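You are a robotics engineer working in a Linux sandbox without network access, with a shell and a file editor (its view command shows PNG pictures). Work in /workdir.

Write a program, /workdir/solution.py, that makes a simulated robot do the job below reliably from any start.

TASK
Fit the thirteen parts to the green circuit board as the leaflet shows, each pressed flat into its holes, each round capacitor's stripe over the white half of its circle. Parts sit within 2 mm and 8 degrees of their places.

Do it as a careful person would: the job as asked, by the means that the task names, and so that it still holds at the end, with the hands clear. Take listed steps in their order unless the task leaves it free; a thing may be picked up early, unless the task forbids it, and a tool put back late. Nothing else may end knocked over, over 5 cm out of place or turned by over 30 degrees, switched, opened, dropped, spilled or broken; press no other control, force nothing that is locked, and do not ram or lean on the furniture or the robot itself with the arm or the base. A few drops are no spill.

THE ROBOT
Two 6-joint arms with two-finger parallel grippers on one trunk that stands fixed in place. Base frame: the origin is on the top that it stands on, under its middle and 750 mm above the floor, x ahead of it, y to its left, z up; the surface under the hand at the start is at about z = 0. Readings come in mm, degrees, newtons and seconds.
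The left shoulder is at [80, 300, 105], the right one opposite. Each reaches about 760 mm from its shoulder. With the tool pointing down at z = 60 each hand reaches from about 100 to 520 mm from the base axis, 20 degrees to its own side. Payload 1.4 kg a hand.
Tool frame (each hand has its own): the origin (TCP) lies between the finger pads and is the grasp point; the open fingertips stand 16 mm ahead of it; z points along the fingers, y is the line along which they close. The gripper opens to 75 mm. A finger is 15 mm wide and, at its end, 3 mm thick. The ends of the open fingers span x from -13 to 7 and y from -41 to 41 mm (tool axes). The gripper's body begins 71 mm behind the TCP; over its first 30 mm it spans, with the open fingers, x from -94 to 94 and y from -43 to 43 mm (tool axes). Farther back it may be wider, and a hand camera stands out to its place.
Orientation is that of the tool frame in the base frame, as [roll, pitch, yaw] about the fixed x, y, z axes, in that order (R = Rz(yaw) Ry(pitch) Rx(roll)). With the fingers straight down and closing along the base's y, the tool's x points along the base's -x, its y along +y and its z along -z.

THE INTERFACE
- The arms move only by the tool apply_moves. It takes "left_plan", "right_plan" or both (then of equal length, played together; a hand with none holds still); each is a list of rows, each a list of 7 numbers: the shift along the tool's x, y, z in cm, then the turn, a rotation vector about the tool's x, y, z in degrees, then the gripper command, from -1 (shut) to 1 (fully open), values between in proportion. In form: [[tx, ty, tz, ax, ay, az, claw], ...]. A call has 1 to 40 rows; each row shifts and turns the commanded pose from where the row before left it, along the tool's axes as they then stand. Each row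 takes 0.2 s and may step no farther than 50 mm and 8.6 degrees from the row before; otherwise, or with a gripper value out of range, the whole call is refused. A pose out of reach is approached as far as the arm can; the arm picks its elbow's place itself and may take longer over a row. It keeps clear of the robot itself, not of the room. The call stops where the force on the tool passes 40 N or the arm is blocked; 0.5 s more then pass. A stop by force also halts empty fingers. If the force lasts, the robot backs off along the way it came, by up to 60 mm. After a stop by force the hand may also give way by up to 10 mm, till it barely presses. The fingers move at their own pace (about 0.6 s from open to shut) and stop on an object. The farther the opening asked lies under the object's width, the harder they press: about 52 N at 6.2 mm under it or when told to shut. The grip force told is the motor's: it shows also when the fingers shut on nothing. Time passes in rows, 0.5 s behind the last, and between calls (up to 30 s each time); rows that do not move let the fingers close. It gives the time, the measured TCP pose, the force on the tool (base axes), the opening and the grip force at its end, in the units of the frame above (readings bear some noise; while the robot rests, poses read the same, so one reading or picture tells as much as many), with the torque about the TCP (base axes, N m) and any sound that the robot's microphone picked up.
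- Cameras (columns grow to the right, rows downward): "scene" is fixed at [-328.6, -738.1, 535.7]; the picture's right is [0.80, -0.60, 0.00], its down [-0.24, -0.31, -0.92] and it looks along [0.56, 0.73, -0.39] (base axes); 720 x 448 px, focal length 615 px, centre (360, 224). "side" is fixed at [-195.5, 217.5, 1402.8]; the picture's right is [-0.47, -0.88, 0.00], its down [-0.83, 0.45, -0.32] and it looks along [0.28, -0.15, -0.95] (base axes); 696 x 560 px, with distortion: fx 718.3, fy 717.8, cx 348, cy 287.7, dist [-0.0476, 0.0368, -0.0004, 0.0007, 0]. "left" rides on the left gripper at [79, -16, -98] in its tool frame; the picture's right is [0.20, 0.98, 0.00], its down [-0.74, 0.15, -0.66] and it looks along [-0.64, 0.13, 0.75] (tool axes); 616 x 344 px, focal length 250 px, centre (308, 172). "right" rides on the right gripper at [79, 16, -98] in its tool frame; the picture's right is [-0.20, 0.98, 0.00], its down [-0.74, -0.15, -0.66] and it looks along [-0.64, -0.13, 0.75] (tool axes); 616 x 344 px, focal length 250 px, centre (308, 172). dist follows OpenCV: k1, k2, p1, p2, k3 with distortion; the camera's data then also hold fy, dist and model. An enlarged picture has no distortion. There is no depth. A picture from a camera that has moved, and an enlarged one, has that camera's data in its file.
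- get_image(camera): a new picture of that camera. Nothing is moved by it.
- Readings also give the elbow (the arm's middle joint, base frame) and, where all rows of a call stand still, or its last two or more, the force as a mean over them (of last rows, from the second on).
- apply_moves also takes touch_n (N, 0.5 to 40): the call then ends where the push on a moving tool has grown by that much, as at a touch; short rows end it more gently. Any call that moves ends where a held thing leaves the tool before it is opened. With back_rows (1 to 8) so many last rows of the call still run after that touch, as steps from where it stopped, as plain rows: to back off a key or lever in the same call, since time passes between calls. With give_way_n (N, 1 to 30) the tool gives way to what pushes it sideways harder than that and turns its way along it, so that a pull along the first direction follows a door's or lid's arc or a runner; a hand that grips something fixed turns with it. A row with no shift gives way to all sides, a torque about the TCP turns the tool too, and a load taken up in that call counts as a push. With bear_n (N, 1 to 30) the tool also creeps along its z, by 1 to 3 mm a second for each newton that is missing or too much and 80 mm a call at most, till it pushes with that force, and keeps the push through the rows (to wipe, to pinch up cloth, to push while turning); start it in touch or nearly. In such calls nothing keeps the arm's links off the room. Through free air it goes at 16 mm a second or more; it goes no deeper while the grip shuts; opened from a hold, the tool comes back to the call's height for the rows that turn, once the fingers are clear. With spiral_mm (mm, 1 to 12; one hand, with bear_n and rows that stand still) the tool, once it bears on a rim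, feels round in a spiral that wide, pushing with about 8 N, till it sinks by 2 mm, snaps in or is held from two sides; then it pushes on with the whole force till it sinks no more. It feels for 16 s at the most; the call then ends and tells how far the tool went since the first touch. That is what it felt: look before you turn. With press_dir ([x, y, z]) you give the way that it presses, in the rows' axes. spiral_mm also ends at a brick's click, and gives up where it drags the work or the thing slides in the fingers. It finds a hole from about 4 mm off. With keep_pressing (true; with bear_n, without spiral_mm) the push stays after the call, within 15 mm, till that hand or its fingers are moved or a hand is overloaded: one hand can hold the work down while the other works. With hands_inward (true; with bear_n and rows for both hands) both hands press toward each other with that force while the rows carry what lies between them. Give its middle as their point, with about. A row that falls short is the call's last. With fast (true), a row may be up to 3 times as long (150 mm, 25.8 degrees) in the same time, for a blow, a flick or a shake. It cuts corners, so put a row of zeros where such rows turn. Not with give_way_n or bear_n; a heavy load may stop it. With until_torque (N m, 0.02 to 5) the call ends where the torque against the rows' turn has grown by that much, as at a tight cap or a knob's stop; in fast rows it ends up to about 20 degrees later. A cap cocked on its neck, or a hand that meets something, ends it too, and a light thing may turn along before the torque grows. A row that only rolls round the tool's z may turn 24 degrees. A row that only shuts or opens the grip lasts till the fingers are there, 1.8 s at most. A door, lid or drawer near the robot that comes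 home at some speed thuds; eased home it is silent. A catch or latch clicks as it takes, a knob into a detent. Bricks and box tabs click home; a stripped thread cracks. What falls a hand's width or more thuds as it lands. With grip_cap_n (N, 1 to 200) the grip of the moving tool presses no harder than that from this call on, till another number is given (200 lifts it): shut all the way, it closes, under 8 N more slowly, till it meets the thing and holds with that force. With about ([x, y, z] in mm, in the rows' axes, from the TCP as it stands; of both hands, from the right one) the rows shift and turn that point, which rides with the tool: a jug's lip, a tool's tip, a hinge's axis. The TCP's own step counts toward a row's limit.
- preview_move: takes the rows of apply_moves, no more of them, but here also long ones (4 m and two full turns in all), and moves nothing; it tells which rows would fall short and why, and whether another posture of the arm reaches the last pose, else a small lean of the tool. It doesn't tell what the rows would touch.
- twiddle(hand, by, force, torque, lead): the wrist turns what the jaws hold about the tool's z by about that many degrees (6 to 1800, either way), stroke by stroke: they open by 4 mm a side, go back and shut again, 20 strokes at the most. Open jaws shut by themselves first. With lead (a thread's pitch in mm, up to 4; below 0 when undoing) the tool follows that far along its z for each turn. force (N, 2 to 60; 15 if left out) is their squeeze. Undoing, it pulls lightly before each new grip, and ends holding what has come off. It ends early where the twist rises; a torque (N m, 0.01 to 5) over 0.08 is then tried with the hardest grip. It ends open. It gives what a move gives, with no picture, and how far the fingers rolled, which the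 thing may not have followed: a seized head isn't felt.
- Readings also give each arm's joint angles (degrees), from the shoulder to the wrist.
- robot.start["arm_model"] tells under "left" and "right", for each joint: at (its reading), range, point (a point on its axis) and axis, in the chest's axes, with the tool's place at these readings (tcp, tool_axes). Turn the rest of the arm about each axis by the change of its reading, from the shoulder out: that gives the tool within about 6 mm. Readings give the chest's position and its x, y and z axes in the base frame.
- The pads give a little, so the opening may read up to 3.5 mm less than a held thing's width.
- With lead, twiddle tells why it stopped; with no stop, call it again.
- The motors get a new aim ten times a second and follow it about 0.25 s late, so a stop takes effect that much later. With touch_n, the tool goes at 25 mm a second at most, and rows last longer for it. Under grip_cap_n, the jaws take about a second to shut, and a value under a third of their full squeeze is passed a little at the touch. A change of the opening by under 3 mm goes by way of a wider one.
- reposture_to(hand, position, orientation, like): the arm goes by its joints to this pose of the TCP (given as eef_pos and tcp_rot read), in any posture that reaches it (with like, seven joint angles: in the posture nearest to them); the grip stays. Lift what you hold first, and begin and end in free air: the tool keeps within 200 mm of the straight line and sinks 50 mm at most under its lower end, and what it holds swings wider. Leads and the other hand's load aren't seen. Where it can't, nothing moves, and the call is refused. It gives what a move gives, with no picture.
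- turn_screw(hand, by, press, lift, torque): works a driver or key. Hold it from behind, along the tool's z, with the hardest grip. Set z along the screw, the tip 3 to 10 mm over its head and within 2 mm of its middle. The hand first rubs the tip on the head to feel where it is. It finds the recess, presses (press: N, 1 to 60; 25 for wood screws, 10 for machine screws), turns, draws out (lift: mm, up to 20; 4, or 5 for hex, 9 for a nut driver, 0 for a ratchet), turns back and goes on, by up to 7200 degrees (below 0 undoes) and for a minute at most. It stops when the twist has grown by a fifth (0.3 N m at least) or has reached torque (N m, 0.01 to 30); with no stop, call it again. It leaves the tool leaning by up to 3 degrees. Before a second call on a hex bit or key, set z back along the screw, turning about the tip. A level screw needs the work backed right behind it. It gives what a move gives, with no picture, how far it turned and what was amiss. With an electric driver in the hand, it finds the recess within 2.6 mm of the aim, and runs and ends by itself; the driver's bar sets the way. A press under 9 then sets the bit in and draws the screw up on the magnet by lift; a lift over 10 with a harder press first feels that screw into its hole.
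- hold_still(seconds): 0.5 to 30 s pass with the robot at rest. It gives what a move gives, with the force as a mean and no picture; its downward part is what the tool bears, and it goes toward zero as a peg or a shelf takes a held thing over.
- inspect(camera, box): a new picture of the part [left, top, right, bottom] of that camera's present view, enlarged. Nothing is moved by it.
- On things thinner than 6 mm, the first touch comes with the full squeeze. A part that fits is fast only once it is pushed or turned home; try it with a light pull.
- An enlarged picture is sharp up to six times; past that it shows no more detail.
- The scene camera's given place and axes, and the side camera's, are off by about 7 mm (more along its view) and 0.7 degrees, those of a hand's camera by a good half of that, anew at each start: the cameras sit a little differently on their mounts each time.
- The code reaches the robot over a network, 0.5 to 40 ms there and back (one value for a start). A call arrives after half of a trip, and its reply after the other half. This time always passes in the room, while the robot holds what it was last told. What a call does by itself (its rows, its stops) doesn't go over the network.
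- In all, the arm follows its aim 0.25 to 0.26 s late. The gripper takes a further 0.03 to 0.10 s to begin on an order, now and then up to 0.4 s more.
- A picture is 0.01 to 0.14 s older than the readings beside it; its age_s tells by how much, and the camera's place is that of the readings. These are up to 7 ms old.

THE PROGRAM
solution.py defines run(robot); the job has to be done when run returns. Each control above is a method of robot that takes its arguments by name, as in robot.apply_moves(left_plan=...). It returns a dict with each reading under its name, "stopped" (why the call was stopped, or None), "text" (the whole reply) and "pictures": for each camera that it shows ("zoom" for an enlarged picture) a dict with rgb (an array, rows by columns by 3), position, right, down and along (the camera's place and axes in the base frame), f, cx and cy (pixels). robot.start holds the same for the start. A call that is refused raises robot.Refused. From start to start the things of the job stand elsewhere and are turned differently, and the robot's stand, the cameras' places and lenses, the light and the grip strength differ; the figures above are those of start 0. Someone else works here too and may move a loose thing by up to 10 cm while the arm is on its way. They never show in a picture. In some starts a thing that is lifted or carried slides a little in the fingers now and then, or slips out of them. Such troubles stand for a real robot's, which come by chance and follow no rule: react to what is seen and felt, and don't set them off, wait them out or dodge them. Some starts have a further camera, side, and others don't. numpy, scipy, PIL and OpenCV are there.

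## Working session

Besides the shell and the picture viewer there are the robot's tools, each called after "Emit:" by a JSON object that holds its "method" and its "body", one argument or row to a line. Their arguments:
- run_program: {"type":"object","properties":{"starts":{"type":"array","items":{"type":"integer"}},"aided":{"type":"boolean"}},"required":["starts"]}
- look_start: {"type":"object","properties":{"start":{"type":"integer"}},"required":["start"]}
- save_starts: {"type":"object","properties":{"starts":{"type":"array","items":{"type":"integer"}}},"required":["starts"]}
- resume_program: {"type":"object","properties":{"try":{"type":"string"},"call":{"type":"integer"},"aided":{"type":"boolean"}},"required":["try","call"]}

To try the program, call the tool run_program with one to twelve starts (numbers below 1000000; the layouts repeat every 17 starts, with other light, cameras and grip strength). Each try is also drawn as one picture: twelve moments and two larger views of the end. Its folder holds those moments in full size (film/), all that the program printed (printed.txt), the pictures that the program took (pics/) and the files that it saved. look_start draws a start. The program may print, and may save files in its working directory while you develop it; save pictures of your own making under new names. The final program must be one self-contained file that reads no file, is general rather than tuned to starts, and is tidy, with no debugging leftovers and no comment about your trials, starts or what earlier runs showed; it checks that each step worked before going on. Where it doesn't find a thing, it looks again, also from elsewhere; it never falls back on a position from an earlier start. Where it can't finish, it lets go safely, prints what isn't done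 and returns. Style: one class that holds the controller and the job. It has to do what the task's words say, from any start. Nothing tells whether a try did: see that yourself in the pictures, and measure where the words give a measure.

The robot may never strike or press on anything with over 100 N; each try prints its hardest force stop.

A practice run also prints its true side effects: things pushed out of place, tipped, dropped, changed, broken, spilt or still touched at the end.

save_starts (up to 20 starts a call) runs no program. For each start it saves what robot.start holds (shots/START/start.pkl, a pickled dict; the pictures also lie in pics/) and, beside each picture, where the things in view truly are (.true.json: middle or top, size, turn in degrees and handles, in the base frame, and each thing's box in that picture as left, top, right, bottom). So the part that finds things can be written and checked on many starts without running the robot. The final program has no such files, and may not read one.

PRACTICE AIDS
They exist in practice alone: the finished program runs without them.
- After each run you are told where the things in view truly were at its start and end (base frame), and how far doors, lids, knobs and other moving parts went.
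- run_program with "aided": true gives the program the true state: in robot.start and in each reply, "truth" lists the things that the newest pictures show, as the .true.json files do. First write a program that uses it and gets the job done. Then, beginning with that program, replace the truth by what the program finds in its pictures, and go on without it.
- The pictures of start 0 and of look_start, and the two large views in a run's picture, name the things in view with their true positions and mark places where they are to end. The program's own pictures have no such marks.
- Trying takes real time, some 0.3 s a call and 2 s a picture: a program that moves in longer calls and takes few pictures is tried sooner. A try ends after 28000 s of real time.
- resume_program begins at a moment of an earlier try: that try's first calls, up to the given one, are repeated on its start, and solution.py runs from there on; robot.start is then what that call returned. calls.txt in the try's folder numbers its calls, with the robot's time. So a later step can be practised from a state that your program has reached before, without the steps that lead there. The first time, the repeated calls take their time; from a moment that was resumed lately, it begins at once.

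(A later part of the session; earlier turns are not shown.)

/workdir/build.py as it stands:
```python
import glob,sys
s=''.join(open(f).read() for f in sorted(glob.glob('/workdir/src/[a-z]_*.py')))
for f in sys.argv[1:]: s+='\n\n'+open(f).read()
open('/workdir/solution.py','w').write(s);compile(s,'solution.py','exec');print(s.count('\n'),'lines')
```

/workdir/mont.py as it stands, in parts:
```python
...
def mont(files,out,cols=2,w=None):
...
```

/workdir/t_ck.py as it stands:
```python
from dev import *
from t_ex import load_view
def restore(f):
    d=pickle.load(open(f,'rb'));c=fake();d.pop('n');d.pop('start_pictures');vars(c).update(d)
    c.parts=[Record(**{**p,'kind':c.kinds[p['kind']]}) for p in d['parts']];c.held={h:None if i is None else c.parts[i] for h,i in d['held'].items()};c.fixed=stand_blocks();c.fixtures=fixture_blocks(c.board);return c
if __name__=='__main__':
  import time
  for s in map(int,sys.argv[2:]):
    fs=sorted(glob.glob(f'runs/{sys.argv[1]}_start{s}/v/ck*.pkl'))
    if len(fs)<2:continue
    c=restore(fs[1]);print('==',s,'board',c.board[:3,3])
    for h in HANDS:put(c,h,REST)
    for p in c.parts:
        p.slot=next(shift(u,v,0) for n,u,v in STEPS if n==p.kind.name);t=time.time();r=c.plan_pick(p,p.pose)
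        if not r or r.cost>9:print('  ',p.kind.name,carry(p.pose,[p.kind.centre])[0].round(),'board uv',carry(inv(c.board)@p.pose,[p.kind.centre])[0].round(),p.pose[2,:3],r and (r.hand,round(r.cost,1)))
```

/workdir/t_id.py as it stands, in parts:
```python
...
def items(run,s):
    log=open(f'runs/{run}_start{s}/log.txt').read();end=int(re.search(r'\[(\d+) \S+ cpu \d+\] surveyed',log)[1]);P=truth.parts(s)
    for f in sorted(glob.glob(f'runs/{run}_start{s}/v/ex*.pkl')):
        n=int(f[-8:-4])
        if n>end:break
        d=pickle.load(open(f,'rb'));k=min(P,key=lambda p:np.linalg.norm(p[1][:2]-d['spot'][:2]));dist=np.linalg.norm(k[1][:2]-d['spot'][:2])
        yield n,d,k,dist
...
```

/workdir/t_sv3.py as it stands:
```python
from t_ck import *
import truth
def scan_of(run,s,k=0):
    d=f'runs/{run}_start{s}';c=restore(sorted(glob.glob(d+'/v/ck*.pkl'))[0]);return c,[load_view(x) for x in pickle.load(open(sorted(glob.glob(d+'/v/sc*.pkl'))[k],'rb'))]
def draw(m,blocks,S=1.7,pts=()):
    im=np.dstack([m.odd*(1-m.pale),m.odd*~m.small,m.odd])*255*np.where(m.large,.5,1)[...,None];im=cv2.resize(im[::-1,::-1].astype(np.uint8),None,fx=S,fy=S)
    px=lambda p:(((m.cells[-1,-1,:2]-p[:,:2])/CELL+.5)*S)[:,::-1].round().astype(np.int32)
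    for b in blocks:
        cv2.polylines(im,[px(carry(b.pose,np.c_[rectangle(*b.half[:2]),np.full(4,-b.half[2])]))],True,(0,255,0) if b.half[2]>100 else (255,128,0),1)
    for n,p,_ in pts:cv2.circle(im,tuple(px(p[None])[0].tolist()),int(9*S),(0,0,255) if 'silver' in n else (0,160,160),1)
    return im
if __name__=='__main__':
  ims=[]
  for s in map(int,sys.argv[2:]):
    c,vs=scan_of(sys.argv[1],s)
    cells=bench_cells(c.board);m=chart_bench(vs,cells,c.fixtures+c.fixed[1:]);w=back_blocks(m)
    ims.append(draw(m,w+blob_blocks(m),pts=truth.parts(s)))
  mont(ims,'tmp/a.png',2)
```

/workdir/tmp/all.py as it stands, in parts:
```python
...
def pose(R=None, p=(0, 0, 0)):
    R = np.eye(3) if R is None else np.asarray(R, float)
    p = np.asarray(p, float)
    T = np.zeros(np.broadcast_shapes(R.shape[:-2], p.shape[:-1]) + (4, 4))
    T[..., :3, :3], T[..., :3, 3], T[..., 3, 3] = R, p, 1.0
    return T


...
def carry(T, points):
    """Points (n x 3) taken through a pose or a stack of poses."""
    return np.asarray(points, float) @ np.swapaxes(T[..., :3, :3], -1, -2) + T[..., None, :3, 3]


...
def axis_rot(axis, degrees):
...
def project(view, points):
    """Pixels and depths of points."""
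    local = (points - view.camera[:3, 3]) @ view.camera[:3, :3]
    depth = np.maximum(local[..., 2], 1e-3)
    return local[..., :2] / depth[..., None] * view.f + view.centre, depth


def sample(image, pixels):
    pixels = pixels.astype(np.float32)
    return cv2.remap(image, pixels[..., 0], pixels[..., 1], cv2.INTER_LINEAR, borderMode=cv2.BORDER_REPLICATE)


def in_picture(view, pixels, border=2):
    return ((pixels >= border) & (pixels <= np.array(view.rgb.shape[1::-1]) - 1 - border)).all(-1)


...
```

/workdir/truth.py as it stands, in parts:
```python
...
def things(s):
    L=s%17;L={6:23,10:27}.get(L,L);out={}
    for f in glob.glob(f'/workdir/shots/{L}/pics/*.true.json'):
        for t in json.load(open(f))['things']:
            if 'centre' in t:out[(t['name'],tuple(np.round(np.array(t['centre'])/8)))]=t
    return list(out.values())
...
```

View /workdir/runs/029_start83/film.png

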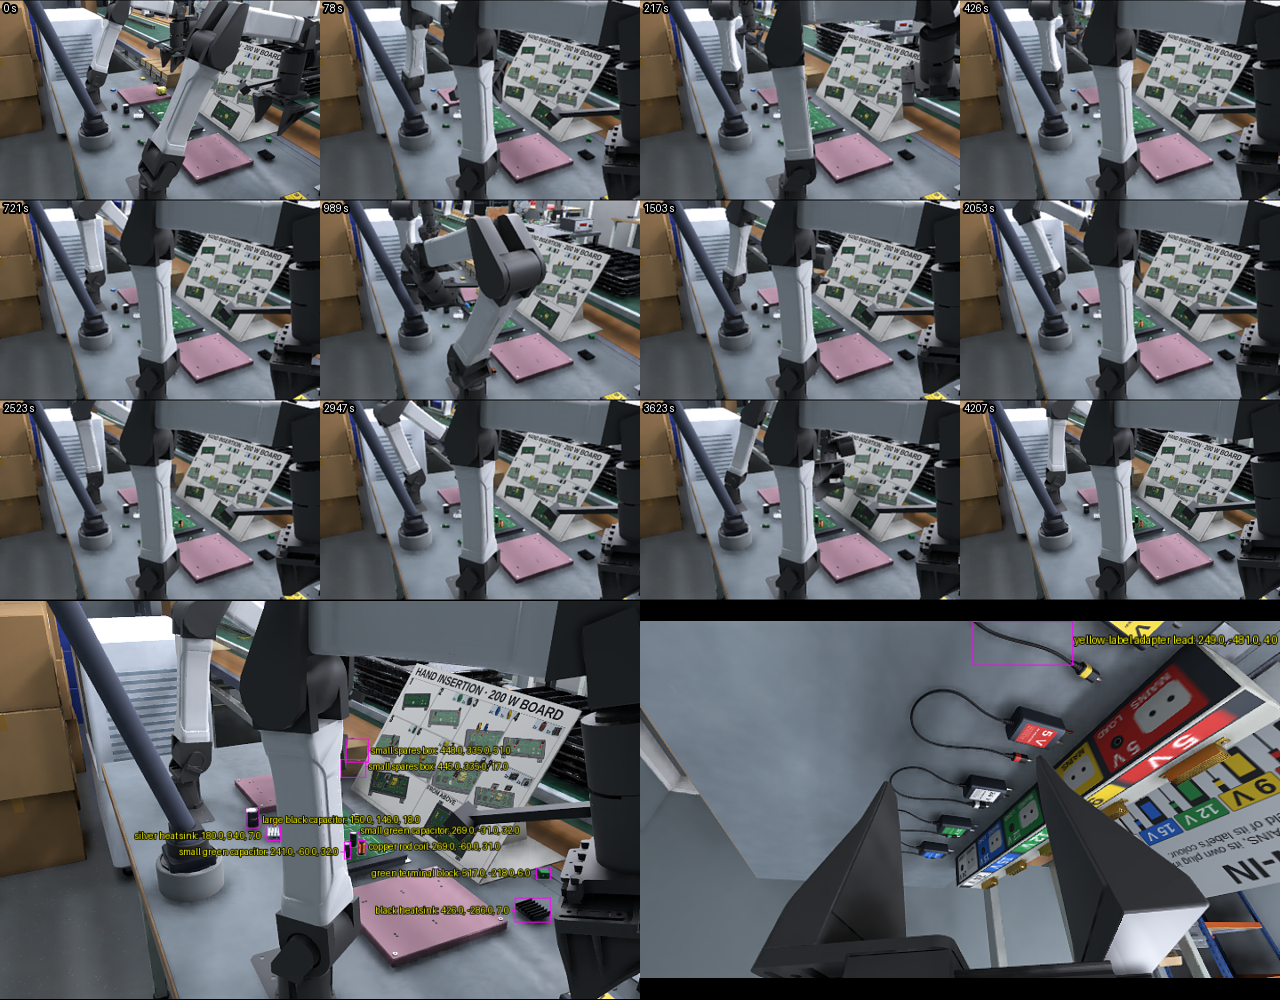

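```bash
cd /workdir; export OMP_NUM_THREADS=1; cat t_sv6.py t_pl2.py sh_log.py; sed -n 1,45p runs/029_start83/log.txt | cut -c1-200
```

```text
from t_sv3 import *
ims=[]
for s in map(int,sys.argv[2:]):
    c,vs=scan_of(sys.argv[1],s)
    cells=bench_cells(c.board);m=chart_bench(vs,cells,c.fixtures+c.fixed[1:]);w=back_blocks(m) if back_blocks.__code__.co_argcount==1 else back_blocks(m,c.board)
    im=draw(m,w,pts=truth.parts(s))[:150].copy();cv2.putText(im,'%d y=%.0f'%(s,c.board[1,3]),(300,145),0,.5,(0,0,255),2);ims.append(im)
    print(s,s%17,c.board[:2,3].round(),[t['centre'][:2] for t in truth.things(s) if t['name']=='leaflet'])
mont(ims,'tmp/a.png',2)
from t_ck import *
import time
for a in sys.argv[2:]:
    s=int(a)
    fs=sorted(glob.glob(f'runs/{sys.argv[1]}_start{s}/v/ck*.pkl'))
    c=restore(fs[1]);print('==',s,'board',c.board[:3,3])
    for h in HANDS:put(c,h,REST)
    for p in c.parts:
        p.slot=next(shift(u,v,0) for n,u,v in STEPS if n==p.kind.name);t=time.time();r=c.plan_pick(p,p.pose)
        if not r or r.cost>=20 or p.kind.name in('transformer',):
            d=None if r and r.cost<24 else c.plan_drag(p)
            print('  ',p.kind.name,carry(p.pose,[p.kind.centre])[0].round(),'uv',carry(inv(c.board)@p.pose,[p.kind.centre])[0].round()[:2],p.pose[2,:3],r and (r.hand,round(float(r.cost),1)),'drag',d and (d.hand,round(float(d.cost),1),d.step.round()),flush=True)
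import sys,re
run,s,lo,hi=sys.argv[1],sys.argv[2],int(sys.argv[3]),int(sys.argv[4]);n=0
pat=sys.argv[5] if len(sys.argv)>5 else ''
for l in open(f'runs/{run}_start{s}/log.txt'):
    m=re.match(r'\[(\d+) ',l) or re.search(r'(?:#|call )(\d+)',l)
    if m:n=int(m[1])
    if lo<=n<=hi and not l.startswith('  ?? call') and not (pat and re.search(pat,l)):print(re.sub(r'\[ ','[',re.sub(r' +',' ',l.rstrip()))[:210])
  trail call 71 left [ 0.23  0.48 -0.92 -4.49 -1.53 -0.61] q [ 112.19  -54.52  106.02   80.27  132.54 -104.22]
[141 143s cpu 6] ========= terminal
[141 143s cpu 6] survey None
[195 217s cpu 9] scanned 16
[202 224s cpu 15] examine [ 429. -287.    0.] black heat sink [ 432. -285.    5.] up [-0.01  1.    0.01] sup 0.57 col 0.79 score 368 lead 28.1
[210 237s cpu 16] examine [ 504. -224.    0.] terminal [ 501. -224.    4.] up [-1.    0.01 -0.01] sup 0.71 col 0.90 score 163 lead 58.4
[216 245s cpu 18] examine [ 333. -452.    0.] nothing 2
[222 251s cpu 21] examine [ 369. -452.    0.] nothing 2
[229 261s cpu 22] examine [111.  52.   0.] small capacitor [117.  46.   5.] up [-0.03 -1.   -0.  ] sup 0.67 col 0.59 score 147 lead 45.3
[237 274s cpu 25] examine [183.  97.   0.] silver heat sink [184.  94.   7.] up [-0.01  1.    0.  ] sup 0.50 col 0.20 score 185 lead 14.1
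[243 283s cpu 27] examine [345. 238.   0.] transformer [342. 234.  26.] up [0. 0. 1.] sup 0.58 col 0.84 score 408 lead 70.0
[249 290s cpu 28] examine [351. 469.   0.] film capacitor [348. 469.   5.] up [-1.   -0.02  0.  ] sup 0.64 col 0.98 score 211 lead 19.7
[256 298s cpu 29] examine [381. 379.   0.] nothing 2
[262 304s cpu 30] examine [171. 388.   0.] varistor [171. 389.   2.] up [ 1. -0.  0.] sup 0.63 col 0.95 score 168 lead 28.9
[268 310s cpu 32] examine [123. 196.   0.] choke [122. 193.  15.] up [-0. -0.  1.] sup 0.50 col 0.71 score 172 lead 200.2
[274 317s cpu 34] examine [153. 145.   0.] large capacitor [154. 146.  19.] up [-0.  0.  1.] sup 0.70 col 0.22 score 225 lead 52.1
[280 324s cpu 36] examine [180. 208.   0.] nothing 2
[287 330s cpu 38] examine [180. 229.   0.] nothing 2
[293 338s cpu 39] examine [180. 250.   0.] nothing 2
[301 349s cpu 40] examine [129. -71.   0.] small capacitor [129. -69.   6.] up [-0.06 -1.   -0.01] sup 0.71 col 0.54 score 159 lead 37.2
[307 355s cpu 41] examine [ 279. -119.    0.] small capacitor [ 279. -121.    6.] up [ 0.46 -0.89 -0.  ] sup 0.69 col 0.61 score 142 lead 14.5
[313 361s cpu 42] examine [ 153. -230.    0.] coil [ 155. -234.    5.] up [-0.08 -1.   -0.03] sup 0.65 col 0.87 score 130 lead 93.2
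[319 369s cpu 44] examine [ 183. -188.    0.] nothing 2
[328 380s cpu 46] examine [183. 349.   0.] nothing 2
[336 391s cpu 47] examine [ 189. -137.    0.] nothing 2
[342 397s cpu 48] examine [ 192. -293.    0.] nothing 2
[348 405s cpu 50] examine [ 369. -293.    0.] nothing 2
[356 420s cpu 52] examine [381. 379.   0.] inlet [381. 376.   7.] up [ 1.  0. -0.] sup 0.49 col 0.57 score 158 lead 4.3
[356 420s cpu 52] surveyed, lacking [] oddments 4
[356 420s cpu 52] drag right cost 15.3 from [ 502. -223.    4.] step [20.  4.  0.] lean 42
       land [ 0.94  0.61  0.98 -0.08 -0.07  0.1 ] room -2 F [0.2, -0.9, 2.2]
    dragged to [ 522. -219.    4.]
[377 450s cpu 53] examine [ 522. -219.    4.] terminal [ 523. -215.    4.] up [-1.    0.01  0.  ] sup 0.70 col 0.91 score 159 lead 48.0
  TROUBLE Missing no hand can take the terminal @ ['advance', 'take', 'take']
[385 459s cpu 53] examine [ 524. -213.    4.] terminal [ 522. -217.    6.] up [-1.    0.01 -0.01] sup 0.69 col 0.90 score 156 lead 50.7
  TROUBLE Missing no hand can take the terminal @ ['advance', 'take', 'take']
  trail call 392 right [ 0.18 -0.51 -0.65  2.72  1.55 -2.04] q [-17.12  37.71  66.54  66.2   21.58 108.4 ]
[393 469s cpu 54] examine [ 523. -215.    6.] terminal [ 522. -216.    6.] up [-1.    0.02 -0.  ] sup 0.71 col 0.88 score 164 lead 55.6
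  TROUBLE Missing no hand can take the terminal @ ['advance', 'take', 'take']
[402 480s cpu 54] examine [ 523. -214.    6.] terminal [ 523. -215.    6.] up [-1.    0.01 -0.  ] sup 0.68 col 0.92 score 152 lead 57.3
  TROUBLE Missing no hand can take the terminal @ ['advance', 'take', 'take']
[410 493s cpu 55] examine [ 523. -213.    6.] terminal [ 523. -216.    5.] up [-1.    0.01 -0.  ] sup 0.72 col 0.89 score 168 lead 52.0
  TROUBLE Missing no hand can take the terminal @ ['advance', 'take', 'take']
[418 504s cpu 56] examine [ 524. -214.    5.] terminal [ 522. -215.    4.] up [-1.    0.02 -0.  ] sup 0.73 col 0.92 score 169 lead 61.3
  TROUBLE Missing no hand can take the terminal @ ['advance', 'take', 'take']
```

```bash
cd /workdir; export OMP_NUM_THREADS=1; python3 build.py x_dev.py; python3 t_sv6.py 029 80 81 82 83 84 176 177 181; cat t_sv3.py t_ck.py truth.py | head -90
```

```text
3000 lines
80 12 [278.  35.] []
81 13 [271. -22.] []
82 14 [ 275. -171.] []
83 15 [280.  31.] []
84 16 [275. 430.] [[508.0, 470.0]]
176 6 [269. -72.] []
177 7 [274.  25.] []
181 11 [278. 132.] [[507.0, 176.0]]
from t_ck import *
import truth
def scan_of(run,s,k=0):
    d=f'runs/{run}_start{s}';c=restore(sorted(glob.glob(d+'/v/ck*.pkl'))[0]);return c,[load_view(x) for x in pickle.load(open(sorted(glob.glob(d+'/v/sc*.pkl'))[k],'rb'))]
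def draw(m,blocks,S=1.7,pts=()):
    im=np.dstack([m.odd*(1-m.pale),m.odd*~m.small,m.odd])*255*np.where(m.large,.5,1)[...,None];im=cv2.resize(im[::-1,::-1].astype(np.uint8),None,fx=S,fy=S)
    px=lambda p:(((m.cells[-1,-1,:2]-p[:,:2])/CELL+.5)*S)[:,::-1].round().astype(np.int32)
    for b in blocks:
        cv2.polylines(im,[px(carry(b.pose,np.c_[rectangle(*b.half[:2]),np.full(4,-b.half[2])]))],True,(0,255,0) if b.half[2]>100 else (255,128,0),1)
    for n,p,_ in pts:cv2.circle(im,tuple(px(p[None])[0].tolist()),int(9*S),(0,0,255) if 'silver' in n else (0,160,160),1)
    return im
if __name__=='__main__':
  ims=[]
  for s in map(int,sys.argv[2:]):
    c,vs=scan_of(sys.argv[1],s)
    cells=bench_cells(c.board);m=chart_bench(vs,cells,c.fixtures+c.fixed[1:]);w=back_blocks(m)
    ims.append(draw(m,w+blob_blocks(m),pts=truth.parts(s)))
  mont(ims,'tmp/a.png',2)
from dev import *
from t_ex import load_view
def restore(f):
    d=pickle.load(open(f,'rb'));c=fake();d.pop('n');d.pop('start_pictures');vars(c).update(d)
    c.parts=[Record(**{**p,'kind':c.kinds[p['kind']]}) for p in d['parts']];c.held={h:None if i is None else c.parts[i] for h,i in d['held'].items()};c.fixed=stand_blocks();c.fixtures=fixture_blocks(c.board);return c
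if __name__=='__main__':
  import time
  for s in map(int,sys.argv[2:]):
    fs=sorted(glob.glob(f'runs/{sys.argv[1]}_start{s}/v/ck*.pkl'))
    if len(fs)<2:continue
    c=restore(fs[1]);print('==',s,'board',c.board[:3,3])
    for h in HANDS:put(c,h,REST)
    for p in c.parts:
        p.slot=next(shift(u,v,0) for n,u,v in STEPS if n==p.kind.name);t=time.time();r=c.plan_pick(p,p.pose)
        if not r or r.cost>9:print('  ',p.kind.name,carry(p.pose,[p.kind.centre])[0].round(),'board uv',carry(inv(c.board)@p.pose,[p.kind.centre])[0].round(),p.pose[2,:3],r and (r.hand,round(r.cost,1)))
import json,glob,numpy as np
TN={'black mains inlet':'inlet','yellow film capacitor':'film capacitor','blue varistor':'varistor','mains choke':'choke','large black capacitor':'large capacitor','yellow transformer':'transformer','green terminal block':'terminal','copper rod coil':'coil','small green capacitor':'small capacitor','silver heat sink':'silver heat sink','black heat sink':'black heat sink'}
def things(s):
    L=s%17;L={6:23,10:27}.get(L,L);out={}
    for f in glob.glob(f'/workdir/shots/{L}/pics/*.true.json'):
        for t in json.load(open(f))['things']:
            if 'centre' in t:out[(t['name'],tuple(np.round(np.array(t['centre'])/8)))]=t
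    return list(out.values())
def parts(s):return [(TN[t['name']],np.array(t['centre']),t.get('tilt')) for t in things(s) if t['name'] in TN]
if __name__=='__main__':
    for s in range(17):
        p=parts(s);l=[t for t in things(s) if t['name']=='leaflet'];print(s,len(p),[(t['centre'],t['size'],t['yaw'],t.get('tilt')) for t in l])
```

View /workdir/tmp/a.png

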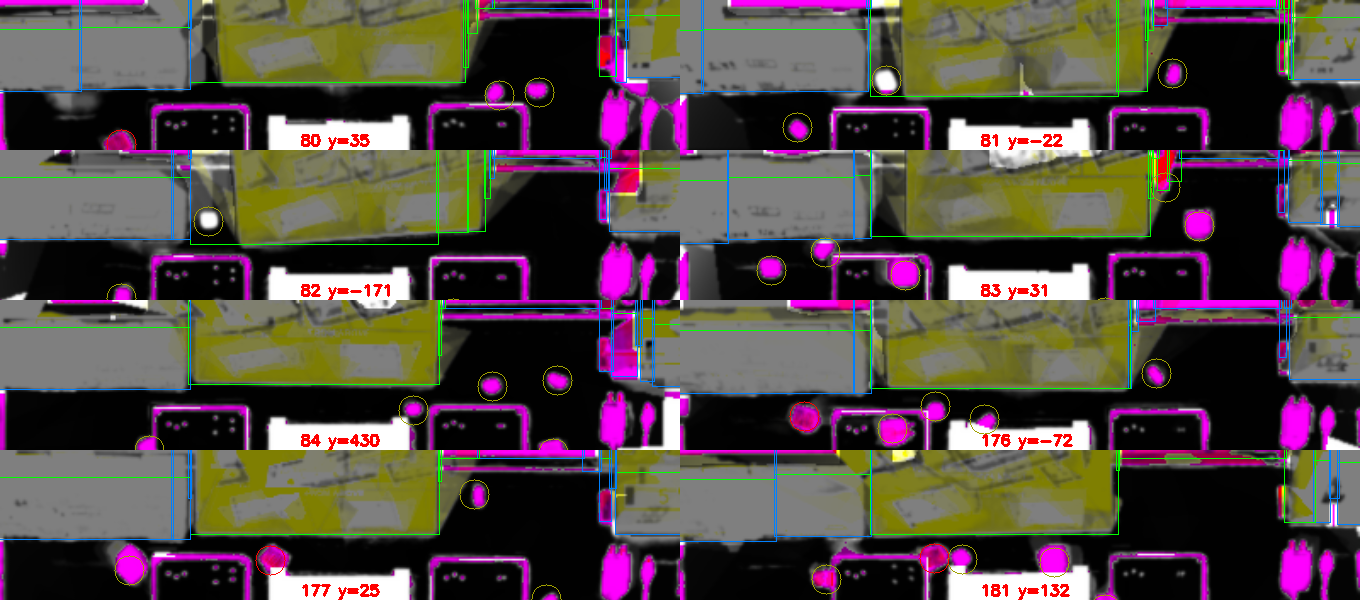

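```bash
cd /workdir; export OMP_NUM_THREADS=1; python3 truth.py; python3 - <<'E'
import truth
for t in truth.things(13):
    if t['name'] not in truth.TN: print({k:v for k,v in t.items() if k!='box'})
E
ls shots/13/pics
```

```text
0 13 []
1 13 []
2 13 [([482.0, 157.0, 133.0], [420.0, 193.0, 265.0], -90.0, 0)]
3 13 []
4 13 []
5 13 [([506.0, 190.0, 133.0], [420.0, 193.0, 265.0], -90.0, 0)]
6 13 []
7 13 []
8 11 [([503.0, 338.0, 133.0], [420.0, 193.0, 265.0], -89.0, 0)]
9 13 []
10 13 [([505.0, 226.0, 133.0], [420.0, 193.0, 265.0], -90.0, 0)]
11 13 [([507.0, 176.0, 133.0], [420.0, 193.0, 265.0], -89.0, 0)]
12 13 []
13 13 []
14 13 []
15 13 []
16 13 [([508.0, 470.0, 133.0], [420.0, 193.0, 265.0], -91.0, 0)]
{'name': 'small spares box', 'centre': [448.0, 285.0, 51.0], 'size': [58.0, 86.0, 34.0], 'yaw': -90.0, 'tilt': 0, 'foot_top_z': [34.0, 68.0]}
{'name': 'small spares box', 'centre': [445.0, 349.0, 51.0], 'size': [58.0, 86.0, 34.0], 'yaw': -91.0, 'tilt': 0, 'foot_top_z': [34.0, 68.0]}
{'name': 'small spares box', 'centre': [445.0, 285.0, 17.0], 'size': [58.0, 86.0, 34.0], 'yaw': -92.0, 'tilt': 0, 'foot_top_z': [0.0, 34.0]}
000_left.json
000_left.png
000_left.true.json
000_right.json
000_right.png
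000_right.true.json
000_scene.json
000_scene.png
000_scene.true.json
000_side.json
000_side.png
000_side.true.json
```

Emit:
{"method": "look_start", "body": {
  "start": 81
}}

```text
time_s: 0.0
left_eef_pos: [398.6, 292.7, 110.6]
left_tcp_rot: [-179.1, -0.5, -179.6]
left_wrist_force: [-0.9, -0.2, -0.3]
left_torque: [-0.02, 0.01, -0.01]
left_gripper_width: 75.0
left_gripper_force: 0.0
left_joint angles: [0.6, 25.2, 0.0, 77.1, 78.2, 89.1, 1.0]
left_elbow: [192.9, 299.1, 344.1]
right_eef_pos: [398.6, -293.4, 125.3]
right_tcp_rot: [179.1, -0.3, 179.6]
right_wrist_force: [-0.1, -0.1, 0.0]
right_torque: [0.01, 0.02, -0.03]
right_gripper_width: 75.0
right_gripper_force: 0.0
right_joint angles: [0.5, 25.2, 0.0, 73.7, 81.4, 89.1, 1.0]
right_elbow: [192.1, -299.1, 344.0]
chest position: [-0.0, -0.0, 104.9]
chest axes: [[1.0, 0.0, 0.0], [0.0, 1.0, 0.0], [0.0, 0.0, 1.0]]
pictures: runs/030_start81/pics/000_scene.png, runs/030_start81/pics/000_right.png, runs/030_start81/pics/000_left.png, runs/030_start81/pics/000_side.png
```

```bash
cd /workdir; export OMP_NUM_THREADS=1; cat > t_lf0.py <<'E'
from t_sv3 import *
ims=[]
for s,p in((81,(419,213,5)),(82,(435,61,4)),(83,(495,-226,6))):
    c,vs=scan_of('029',s);sc=[]
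    for v in vs:
        px,d=project(v,np.array(p,float));sc.append((in_picture(v,px,40) and d>50)*1/d)
    for k in np.argsort(sc)[::-1][:2]:
        im=vs[k].rgb[:,:,::-1].copy();cv2.circle(im,tuple(project(vs[k],np.array(p,float))[0].round().astype(int).tolist()),18,(0,0,255),1);ims.append(im)
mont(ims,'tmp/a.png',2)
E
python3 t_lf0.py; cat src/g_space.py
```

```text
# ---------------------------------------------------------------- room for the arms

def block(frame, x, y, z, is_round=False):
    """An obstacle: a box, or a cylinder along z, over spans in a frame."""
    points = corners(x, y, z)
    return Record(pose=frame @ shift(points.mean(0)), half=np.ptp(points, axis=0) / 2, round=is_round)


def gaps(balls, blocks, horizon=40.0):
    """The least distance of each set of balls (..., n, 4) from the blocks, up to a horizon."""
    flat = balls.reshape(-1, 4).astype(np.float32)
    least = np.full(len(flat), horizon, np.float32)
    for b in blocks:
        centre, reach = b.pose[:3, 3].astype(np.float32), (np.abs(b.pose[:3, :3]) @ b.half + horizon).astype(np.float32)
        k = np.flatnonzero(np.abs(flat[:, 2] - centre[2]) - flat[:, 3] < reach[2])
        for axis in (1, 0):
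            k = k[np.abs(flat[k, axis] - centre[axis]) - flat[k, 3] < reach[axis]]
        local = np.abs((flat[k, :3] - centre) @ b.pose[:3, :3].astype(np.float32))
        if b.round:
            local[:, 0], local[:, 1] = np.hypot(local[:, 0], local[:, 1]), -1e3
        out = local - b.half
        outside = np.linalg.norm(np.maximum(out, 0), axis=1) + np.minimum(out.max(1), 0)
        least[k] = np.minimum(least[k], outside - flat[k, 3])
    return least.reshape(balls.shape[:-1]).min(-1)


def place_balls(T, balls):
    centres = carry(T, balls[:, :3])
    return np.concatenate([centres, np.broadcast_to(balls[:, 3:], centres.shape[:-1] + (1,))], -1)


def ball_gaps(one, two):
    """The least distance between two sets of balls."""
    a, b = one.astype(np.float32), two.astype(np.float32)
    apart = a[..., :3] @ np.swapaxes(-2 * b[..., :3], -1, -2)
    apart += (a[..., :3] ** 2).sum(-1)[..., :, None]
    apart += (b[..., :3] ** 2).sum(-1)[..., None, :]
    np.sqrt(np.abs(apart, out=apart), out=apart)
    apart -= b[..., None, :, 3]
    return (apart.min(-1) - a[..., 3]).min(-1)


@lru_cache(maxsize=None)
def finger_skin(width):
    """Points all over the fingers, densest at their tips, as balls without size."""
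    rows = []
    for z in (16, 13, 10, 6.5, 3, -1, -6, -12, -18, -24, -31, -38, -45, -52):
        low, high, inner, outer = (np.interp(-z, -FINGER[:, 0], FINGER[:, k]) for k in range(1, 5))
        for x in np.linspace(low, high, int((high - low) / (4 + 0.2 * (16 - z))) + 2):
            rows += [(x, side * (width / 2 + y), z, 0.0) for side in (-1, 1) for y in (inner, outer)]
    return np.array(rows)


def finger_balls(width):
    """A few balls that cover the fingers."""
    cover = ((0, 1, 11, 8), (-7, 2, 0, 14), (-6, 5, -18, 15), (-26, 5, -20, 14), (-8, 10, -44, 19), (-38, 10, -44, 21), (-74, 12, -58, 21))
    return np.array([(x, side * (width / 2 + y), z, r) for side in (-1, 1) for x, y, z, r in cover])


@lru_cache(maxsize=None)
def hand_balls(hand):
    """Balls that cover the gripper's body, its camera and the wrist, in the tool frame."""
    camera = camera_mount(hand)[:3, 3] + (6, 0, -5)
    balls = [(x, y, -80, 20) for x in (-76, -44, -11) for y in (-26, 0, 26)]
    balls += [(-44, 0, z, r) for z, r in ((-105, 36), (-135, 36), (-166, 44))] + [(*camera, 22)]
    return np.array(balls + [(*(camera + t * ((-44, 0, -135) - camera)), 15) for t in (0.22, 0.42, 0.62)], float)


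UPPER_BALLS = ((0.35, 46), (0.6, 44), (0.8, 48))
FORE_BALLS = ((0, 0, 58), (32, 34, 58), (72, 58, 56), (125, 60, 46), (170, 60, 44), (210, 60, 42), (245, 60, 46))
WRIST_BALLS = ((-38, 22, 46), (0, 62, 42))
LINKS = len(UPPER_BALLS + FORE_BALLS + WRIST_BALLS)


def arm_balls(hand, foot, q, tool_balls):
    """Balls that cover an arm, first its links and then its hand, at joint angles."""
    T, points, axes = chain(hand, q)
    shoulder, elbow, pitch, wrist = (points[..., k, :] for k in (1, 2, 3, 4))
    fore = axis_rot(2, -SIDE[hand] * q[..., 0]) @ axis_rot(1, q[..., 1] + q[..., 2] - 90)
    links = [(shoulder + t * (elbow - shoulder), r) for t, r in UPPER_BALLS]
    links += [(elbow + along * fore[..., 0] + up * fore[..., 2], r) for along, up, r in FORE_BALLS]
    links += [(wrist + along * unit(wrist - pitch) + up * SIDE[hand] * axes[..., 4, :], r) for along, up, r in WRIST_BALLS]
    centres = carry(foot, np.stack([centre for centre, _ in links], -2))
    radii = np.broadcast_to([[r] for _, r in links], centres.shape[:-1] + (1,))
    return np.concatenate([np.concatenate([centres, radii], -1), place_balls(foot @ T, tool_balls)], -2)


def stand_blocks():
    """The bench, the trunk and the arms' feet."""
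    blocks = [block(np.eye(4), 2000, 2000, (-200, 0)), block(np.eye(4), 54, 54, (0, 55), True),
              block(shift(7, 0, 80) @ turn(0, -26, 0), 35, 35, (-40, 700), True)]
    for hand in HANDS:
        foot = shift(BASE_X, SIDE[hand] * BASE_Y, 0)
        blocks += [block(foot, 44, 104, (0, 5)), block(foot, 48, 48, (0, 140), True)]
    return blocks


def rod_gaps(balls, rods):
    """The least distance of each set of balls from some rods, each given by its two ends and its radius."""
    least = np.inf
    for rod in np.array(rods, float):
        off, along = balls[..., :3] - rod[:3], rod[3:6] - rod[:3]
        off -= np.clip(off @ along / (along @ along), 0, 1)[..., None] * along
        least = np.minimum(least, (np.linalg.norm(off, axis=-1) - balls[..., 3]).min(-1) - rod[6])
    return least


# The left hand, and the feet and the trunk, as the robot's own guard reckons with them.
GUARD_FINGER = ((8, 40, 11, -1), (-9, 38, 7, 4), (-31, 43, -21, 7), (-2, 43, -27, 10), (-60, 48, -56, 14), (-84, 53, -60, 10),
                (2, 58, -57, 4), (-29, 45, -62, 18))
GUARD_HAND = np.r_[GUARD_FINGER, np.multiply(GUARD_FINGER, (1, -1, 1, 1)),
                   [(86, -20, -111, 13), (30, -3, -113, 9), (-74, 0, -92, 28), (-45, 0, -125, 29), (-41, 0, -185, 31)]]
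GUARD_STAND = ((82, 215, 45, 82, 385, 45, 22), (38, 214, 45, 38, 386, 45, 22), (60, 204, 45, 60, 396, 45, 22),
               (60, 300, 65, 60, 300, 92, 49), (15, 10, 33, -48, 30, 38, 40), (-1, 0, 80, -41, 0, 85, 36), (-9, 0, 118, -94, 0, 352, 23))


def guard_gap(q):
    """How far a hand is, at these joint commands, from where the robot's guard stops it."""
    T = forward("left", q)
    turret = pose(axis_rot(2, -q[..., 0]), (BASE_X, BASE_Y, SHOULDER_Z))
    upper = turret @ pose(axis_rot(1, q[..., 1]), (SHOULDER_X, 0, 0))
    balls = place_balls(T, GUARD_HAND)
    balls[..., 1] = np.abs(balls[..., 1])
    return np.minimum.reduce([rod_gaps(balls, GUARD_STAND), rod_gaps(place_balls(inv(turret) @ T, GUARD_HAND), [(16, 0, -6, 16, 0, -7, 54)]),
                              rod_gaps(place_balls(inv(upper) @ T, GUARD_HAND), [(1, 0, 33, -46, 0, 204, 49)])])


def joint_path(hand, corners_q, pace=1.0):
    """Joint angles along straight joint moves, in steps that fit a row."""
    path = []
    for a, b in zip(corners_q, corners_q[1:]):
        T = forward(hand, np.linspace(a, b, 13))
        strides = np.maximum(distance(T[:-1], T[1:]) / 42, angle_between(T[:-1], T[1:]) / 7.5)
        path.append(np.linspace(a, b, int(12 * strides.max() / pace) + 2)[1:])
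    return np.concatenate(path)
```

View /workdir/tmp/a.png

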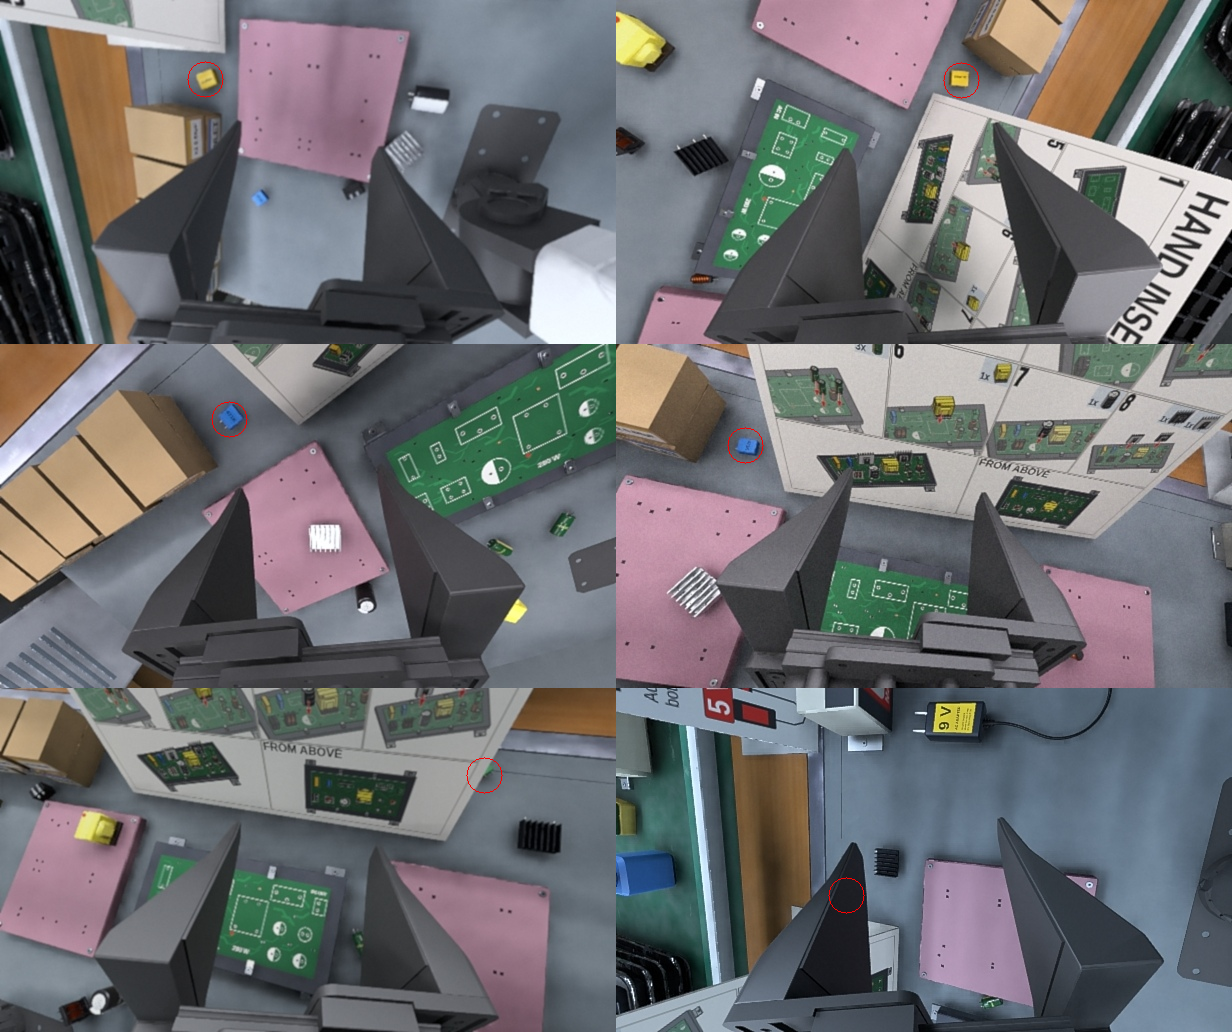

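```bash
cd /workdir; export OMP_NUM_THREADS=1; cat src/a_geom.py | sed -n 1,110p; cat dev.py; cat t_ex.py | head -30
```

```text
import re
from contextlib import suppress
from functools import lru_cache
from itertools import product
from types import SimpleNamespace as Record

import cv2
import numpy as np
from scipy.spatial import ConvexHull
from scipy.spatial.transform import Rotation

# Units: millimetres and degrees. A pose is a 4 x 4 matrix; most helpers take stacks of them.
HANDS = ("left", "right")
SIDE = {"left": 1.0, "right": -1.0}
OTHER = {"left": "right", "right": "left"}
UP = np.array([0.0, 0.0, 1.0])


# ---------------------------------------------------------------- poses

def unit(v):
    v = np.asarray(v, float)
    return v / np.maximum(np.linalg.norm(v, axis=-1, keepdims=True), 1e-12)


def rot(vec):
    """Rotation matrices of rotation vectors."""
    vec = np.radians(np.asarray(vec, float))
    if vec.ndim == 1:
        return cv2.Rodrigues(vec)[0]
    return Rotation.from_rotvec(vec.reshape(-1, 3)).as_matrix().reshape(vec.shape + (3,))


def rotvec(R):
    """Rotation vectors of rotation matrices or poses."""
    R = np.asarray(R)[..., :3, :3]
    return Rotation.from_matrix(R.reshape(-1, 3, 3)).as_rotvec(degrees=True).reshape(R.shape[:-1])


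def pose(R=None, p=(0, 0, 0)):
    R = np.eye(3) if R is None else np.asarray(R, float)
    p = np.asarray(p, float)
    T = np.zeros(np.broadcast_shapes(R.shape[:-2], p.shape[:-1]) + (4, 4))
    T[..., :3, :3], T[..., :3, 3], T[..., 3, 3] = R, p, 1.0
    return T


def shift(*p):
    return pose(None, np.ravel(p))


def turn(*vec):
    return pose(rot(np.ravel(vec)))


def twist(x):
    """Pose of six numbers: a shift and a rotation vector."""
    x = np.asarray(x, float)
    return pose(rot(x[..., 3:]), x[..., :3])


def untwist(T):
    return np.concatenate([T[..., :3, 3], rotvec(T)], -1)


def inv(T):
    R = np.swapaxes(T[..., :3, :3], -1, -2)
    return pose(R, -(R @ T[..., :3, 3:])[..., 0])


def carry(T, points):
    """Points (n x 3) taken through a pose or a stack of poses."""
    return np.asarray(points, float) @ np.swapaxes(T[..., :3, :3], -1, -2) + T[..., None, :3, 3]


def angle_between(A, B):
    trace = np.einsum("...ij,...ij->...", A[..., :3, :3], B[..., :3, :3])
    return np.degrees(np.arccos(np.clip((trace - 1) / 2, -1, 1)))


def distance(A, B):
    return np.linalg.norm(A[..., :3, 3] - B[..., :3, 3], axis=-1)


def blend(A, B, t):
    """Poses on the straight way from A to B at the fractions t."""
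    t = np.asarray(t, float)[:, None]
    return pose(A[:3, :3] @ rot(t * rotvec(inv(A) @ B)), A[:3, 3] + t * (B[:3, 3] - A[:3, 3]))


def batches(rows, size):
    return np.array_split(rows, len(rows) // size + 1)


def wrap(degrees):
    return (degrees + 180.0) % 360.0 - 180.0


# ---------------------------------------------------------------- the arms

BASE_X, BASE_Y, SHOULDER_X, SHOULDER_Z = 60.0, 300.0, 20.0, 105.0
UPPER_ARM, FOREARM, WRIST = 264.0, (245.0, 60.0), 74.0
WRIST_TO_TCP = np.array([44.0, 0.0, 166.3])
JOINT_LOW = np.array([-148.0, -88.0, 2.0, -88.0, 2.0, -118.0])
JOINT_HIGH = np.array([173.0, 118.0, 175.0, 88.0, 178.0, 118.0])
JOINT_COLUMNS = [0, 1, 3, 4, 5, 6]
TOOL_AXES = np.array([[0.0, 0.0, 1.0], [0.0, 1.0, 0.0], [-1.0, 0.0, 0.0]])
TOOL_DOWN = np.diag([-1.0, 1.0, -1.0])
STIFFNESS = np.array([1.3, 1.3, 1.3, 0.17, 0.17, 0.17])

import glob,pickle,sys,os
_s=''.join(open(_f).read() for _f in sorted(glob.glob('/workdir/src/[a-z]_*.py')));open('/workdir/tmp/all.py','w').write(_s);exec(compile(_s,'/workdir/tmp/all.py','exec'))
np.set_printoptions(precision=2,suppress=True,linewidth=200)
from mont import mont
LONG=dict(trafo='transformer',small='small capacitor',large='large capacitor',silver='silver heat sink',black='black heat sink',film='film capacitor')
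def mkview(p,C,doubt=1.5): return Record(rgb=p['rgb'],f=p['f'],centre=np.array([p['cx'],p['cy']])-.5,camera=C,doubt=doubt,screens=[],tones=None)
def overlay(model,T,view,slide=(0,0),S=340,pad=1.08,draw=True):
    ctr=carry(T,[model.middle])[0]+view.camera[:3,:2]@np.array(slide,float);C=view.camera;al=unit(ctr-C[:3,3]);r=unit(np.cross(al,UP+[.01,0,0]));R=np.stack([r,np.cross(al,r),al],1)
    f=S/2/(model.radius*pad)*np.linalg.norm(ctr-C[:3,3]);v=Record(camera=pose(R,C[:3,3]),f=f,centre=np.array([S/2-.5]*2))
    g=np.stack(np.meshgrid(np.arange(S),np.arange(S)),-1);rays=np.dstack([(g-v.centre)/f,np.ones((S,S))])@R.T
    im=sample(view.rgb,project(view,C[:3,3]+rays*100)[0]);im=(255*(im[:,:,::-1]/255.)**.7).astype(np.uint8).copy()
    if draw:
        p,a,w=seen_edges(model,carry(inv(T),[C[:3,3]])[0]);p=carry(T,p)+C[:3,:2]@np.array(slide,float);ok=unscreened(view,p)
        for u,ww in zip(project(v,p[ok])[0],w[ok]): cv2.circle(im,tuple(np.round(u*16).astype(int).tolist()),11,(0,0,255) if ww>.45 else (255,0,255),-1,cv2.LINE_AA,4)
    return im

def fake(k=0,board_y=None):
    class R: start=pickle.load(open(f'/workdir/shots/{k}/start.pkl','rb'))
    c=BoardFitter(R);c.reply=dict(c.reply)
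    for h in HANDS:put(c,h,REST)
    if board_y is not None:c.board=pose(rot([0,0,-90]),[275,board_y,22])
    return c
def put(c,h,q):
    T=forward(h,c.motor_joints(h,q));c.reply[h+'_eef_pos']=T[:3,3];c.reply[h+'_tcp_rot']=Rotation.from_matrix(T[:3,:3]).as_euler('xyz',degrees=True);c.aim[h]=T
from dev import *
def load_view(d):
    v=Record(**{k:x for k,x in d.items() if k!='jpg'});v.rgb=cv2.imdecode(d['jpg'],1)[:,:,::-1].copy();v.tones=None;return v
if __name__=='__main__':
    ims=[]
    for f in sorted(glob.glob(sys.argv[1]+'/v/ex*.pkl'))[:8]:
        d=pickle.load(open(f,'rb'))
        for x in d['views']:
            v=load_view(x);im=v.rgb[:,:,::-1].copy();p=project(v,np.r_[d['spot'][:2],d['floor']+10])[0]
            cv2.circle(im,tuple(p.astype(int).tolist()),4,(0,0,255),1);cv2.putText(im,f[-10:-4]+' '+v.hand+' '+d['kinds'][0]+' '+str(v.white.round(2)),(5,20),0,.6,(0,0,255),2);ims.append(cv2.resize(im,None,fx=.55,fy=.55))
    cv2.imwrite('tmp/a.png',np.vstack([np.hstack(ims[i:i+4]) for i in range(0,len(ims)-3,4)]))
```

```bash
cd /workdir; export OMP_NUM_THREADS=1; cat > t_lf1.py <<'E'
from t_sv3 import *
import time
def find_leaflet(views, board, rng, free=False):
    rim = np.array([(0, y, 0, 0, 0, 1) for y in np.linspace(-200, 200, 21)]
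                   + [(0, side * 210, z, 0, -side, 0) for side in (-1, 1) for z in np.linspace(10, 220 if free else 160, 11)])
    whites = [np.log(cv2.blur(view.rgb.min(-1), (3, 3)) + np.float32(8)) for view in views]
    best = np.array([400, board[1, 3], 0,27,0])
    for spread, inset, count in (((25, 80, 6,0,0), 6.0, 4000), ((6, 9, 1.5,3*free,3*free), 4.0, 600), ((2, 3, 0.5,1*free,1*free), 2.5, 300)):
        trials = best + rng.uniform(-1, 1, (count, 5)) * spread
        frames = pose(axis_rot(2, trials[:, 2])@axis_rot(1,trials[:,3]), np.c_[trials[:,:2],trials[:,4]])
        score = np.zeros(count)
        for view, white in zip(views, whites):
            (inner, depth), (outer, _) = (project(view, carry(frames, rim[:, :3] + way * inset * rim[:, 3:])) for way in (1, -1))
            shown = in_picture(view, inner) & in_picture(view, outer) & (depth > 60) & (depth < 550)
            score += (np.clip(sample(white, inner) - sample(white, outer), -0.25, 0.25) * shown).sum(1)
        k=np.argsort(-score)[:8];best = trials[k].mean(0) if inset<5 else trials[k[0]]
    return best,score.max()
TR={14:(502,-200,4),7:(509,72,0),9:(497,11,1),16:(508,470,-1),5:(506,190,0),11:(507,176,1),2:(482,157,0),8:(503,338,1),10:(505,226,0)}
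if __name__=='__main__':
  for run in sys.argv[1:]:
    for d in sorted(glob.glob(f'runs/{run}_start*')):
        s=int(d.split('start')[1]);c,vs=scan_of(run,s);t=time.time();b,sc=find_leaflet(vs,c.board,c.rng);t=time.time()-t;b2,sc2=find_leaflet(vs,c.board,c.rng,True)
        tr=TR.get(s%17)
        print(s,s%17,'board',c.board[:2,3].round(),b[:3].round(1),'%.0f'%sc,'%.1fs'%t,'free',b2.round(1),'%.0f'%sc2,'err',tr and (b[:3]+(96.5,96.5*np.radians(b[2]),0)-tr).round(1))
E
python3 t_lf1.py 029 027
```

```text
175 5 board [278. 174.] [413.7 183.2  -1.5] 49 0.5s free [413.8 183.1  -1.4  28.6   1.6] 48 err [ 4.2 -9.3 -1.5]
176 6 board [269. -72.] [406.5 -51.7  -0.7] 43 0.5s free [405.7 -49.3  -0.8  28.7   2.3] 47 err None
177 7 board [274.  25.] [412.7  64.8  -0.3] 34 0.5s free [412.4  64.7  -0.4  29.    0.3] 34 err [ 0.2 -7.8 -0.3]
179 9 board [283.  37.] [409.8  18.1   1.4] 45 0.5s free [410.4  18.3   1.4  26.4  -0.2] 42 err [9.3 9.4 0.4]
181 11 board [278. 132.] [414.1 177.7   1.2] 35 0.5s free [413.3 177.9   1.1  28.3   2. ] 36 err [3.6 3.8 0.2]
80 12 board [278.  35.] [414.8  31.6   0.2] 49 0.5s free [413.4  31.2   0.1  28.4   0.8] 48 err None
81 13 board [271. -22.] [395.5 -29.9   1.4] 43 0.5s free [395.5 -29.7   1.2  28.1   0.3] 41 err None
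82 14 board [ 275. -171.] [ 407.3 -208.8    4. ] 53 0.5s free [ 407.  -208.     3.9   28.9    0.1] 50 err [ 1.8 -1.9  0. ]
83 15 board [280.  31.] [409.   18.3   0.1] 48 0.5s free [408.5  18.    0.2  28.3   1.2] 46 err None
84 16 board [275. 430.] [413.3 472.3  -1.2] 50 0.5s free [412.3 472.2  -1.2  28.1   1.5] 52 err [ 1.8  0.3 -0.2]
51 0 board [278. -70.] [410.4 -40.    0.8] 39 0.5s free [409.3 -39.4   0.6  29.2   1.6] 42 err None
52 1 board [282.  29.] [408.4  19.9  -0.9] 41 0.5s free [407.8  19.5  -1.   27.9   2.2] 40 err None
53 2 board [276. 132.] [387.4 161.   -0.2] 32 0.5s free [386.9 161.2  -0.1  28.5   2.1] 36 err [ 1.9  3.7 -0.2]
54 3 board [275. 132.] [406.3 139.6  -1.9] 48 0.5s free [405.7 139.3  -2.   28.4   1.3] 49 err None
55 4 board [271. 426.] [394.9 433.1  -1. ] 49 0.5s free [393.6 433.2  -0.9  28.7   2.4] 51 err None
56 5 board [279. 174.] [415.1 184.3  -1.7] 32 0.5s free [413.7 183.9  -1.5  28.2   2.3] 36 err [ 5.6 -8.6 -1.7]
57 6 board [269. -71.] [406.3 -52.    0. ] 40 0.5s free [405.9 -51.5   0.1  28.8   1.7] 43 err None
58 7 board [274.  24.] [416.2  64.7  -1. ] 37 0.5s free [416.2  64.9  -1.2  27.1   0.7] 36 err [ 3.7 -8.9 -1. ]
59 8 board [283. 333.] [417.4 339.    1.4] 47 0.5s free [417.2 338.2   1.3  27.2   0.5] 45 err [10.9  3.3  0.4]
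60 9 board [282.  37.] [409.3  18.    1.4] 37 0.5s free [409.6  18.    1.4  27.3  -0. ] 35 err [8.8 9.4 0.4]
61 10 board [271. 177.] [405.4 221.4  -0.7] 50 0.5s free [405.  222.5  -0.6  28.6   2.5] 50 err [-3.1 -5.7 -0.7]
62 11 board [279. 132.] [415.3 177.2   1.4] 48 0.5s free [414.6 177.5   1.4  28.4   0.4] 46 err [4.8 3.6 0.4]
```

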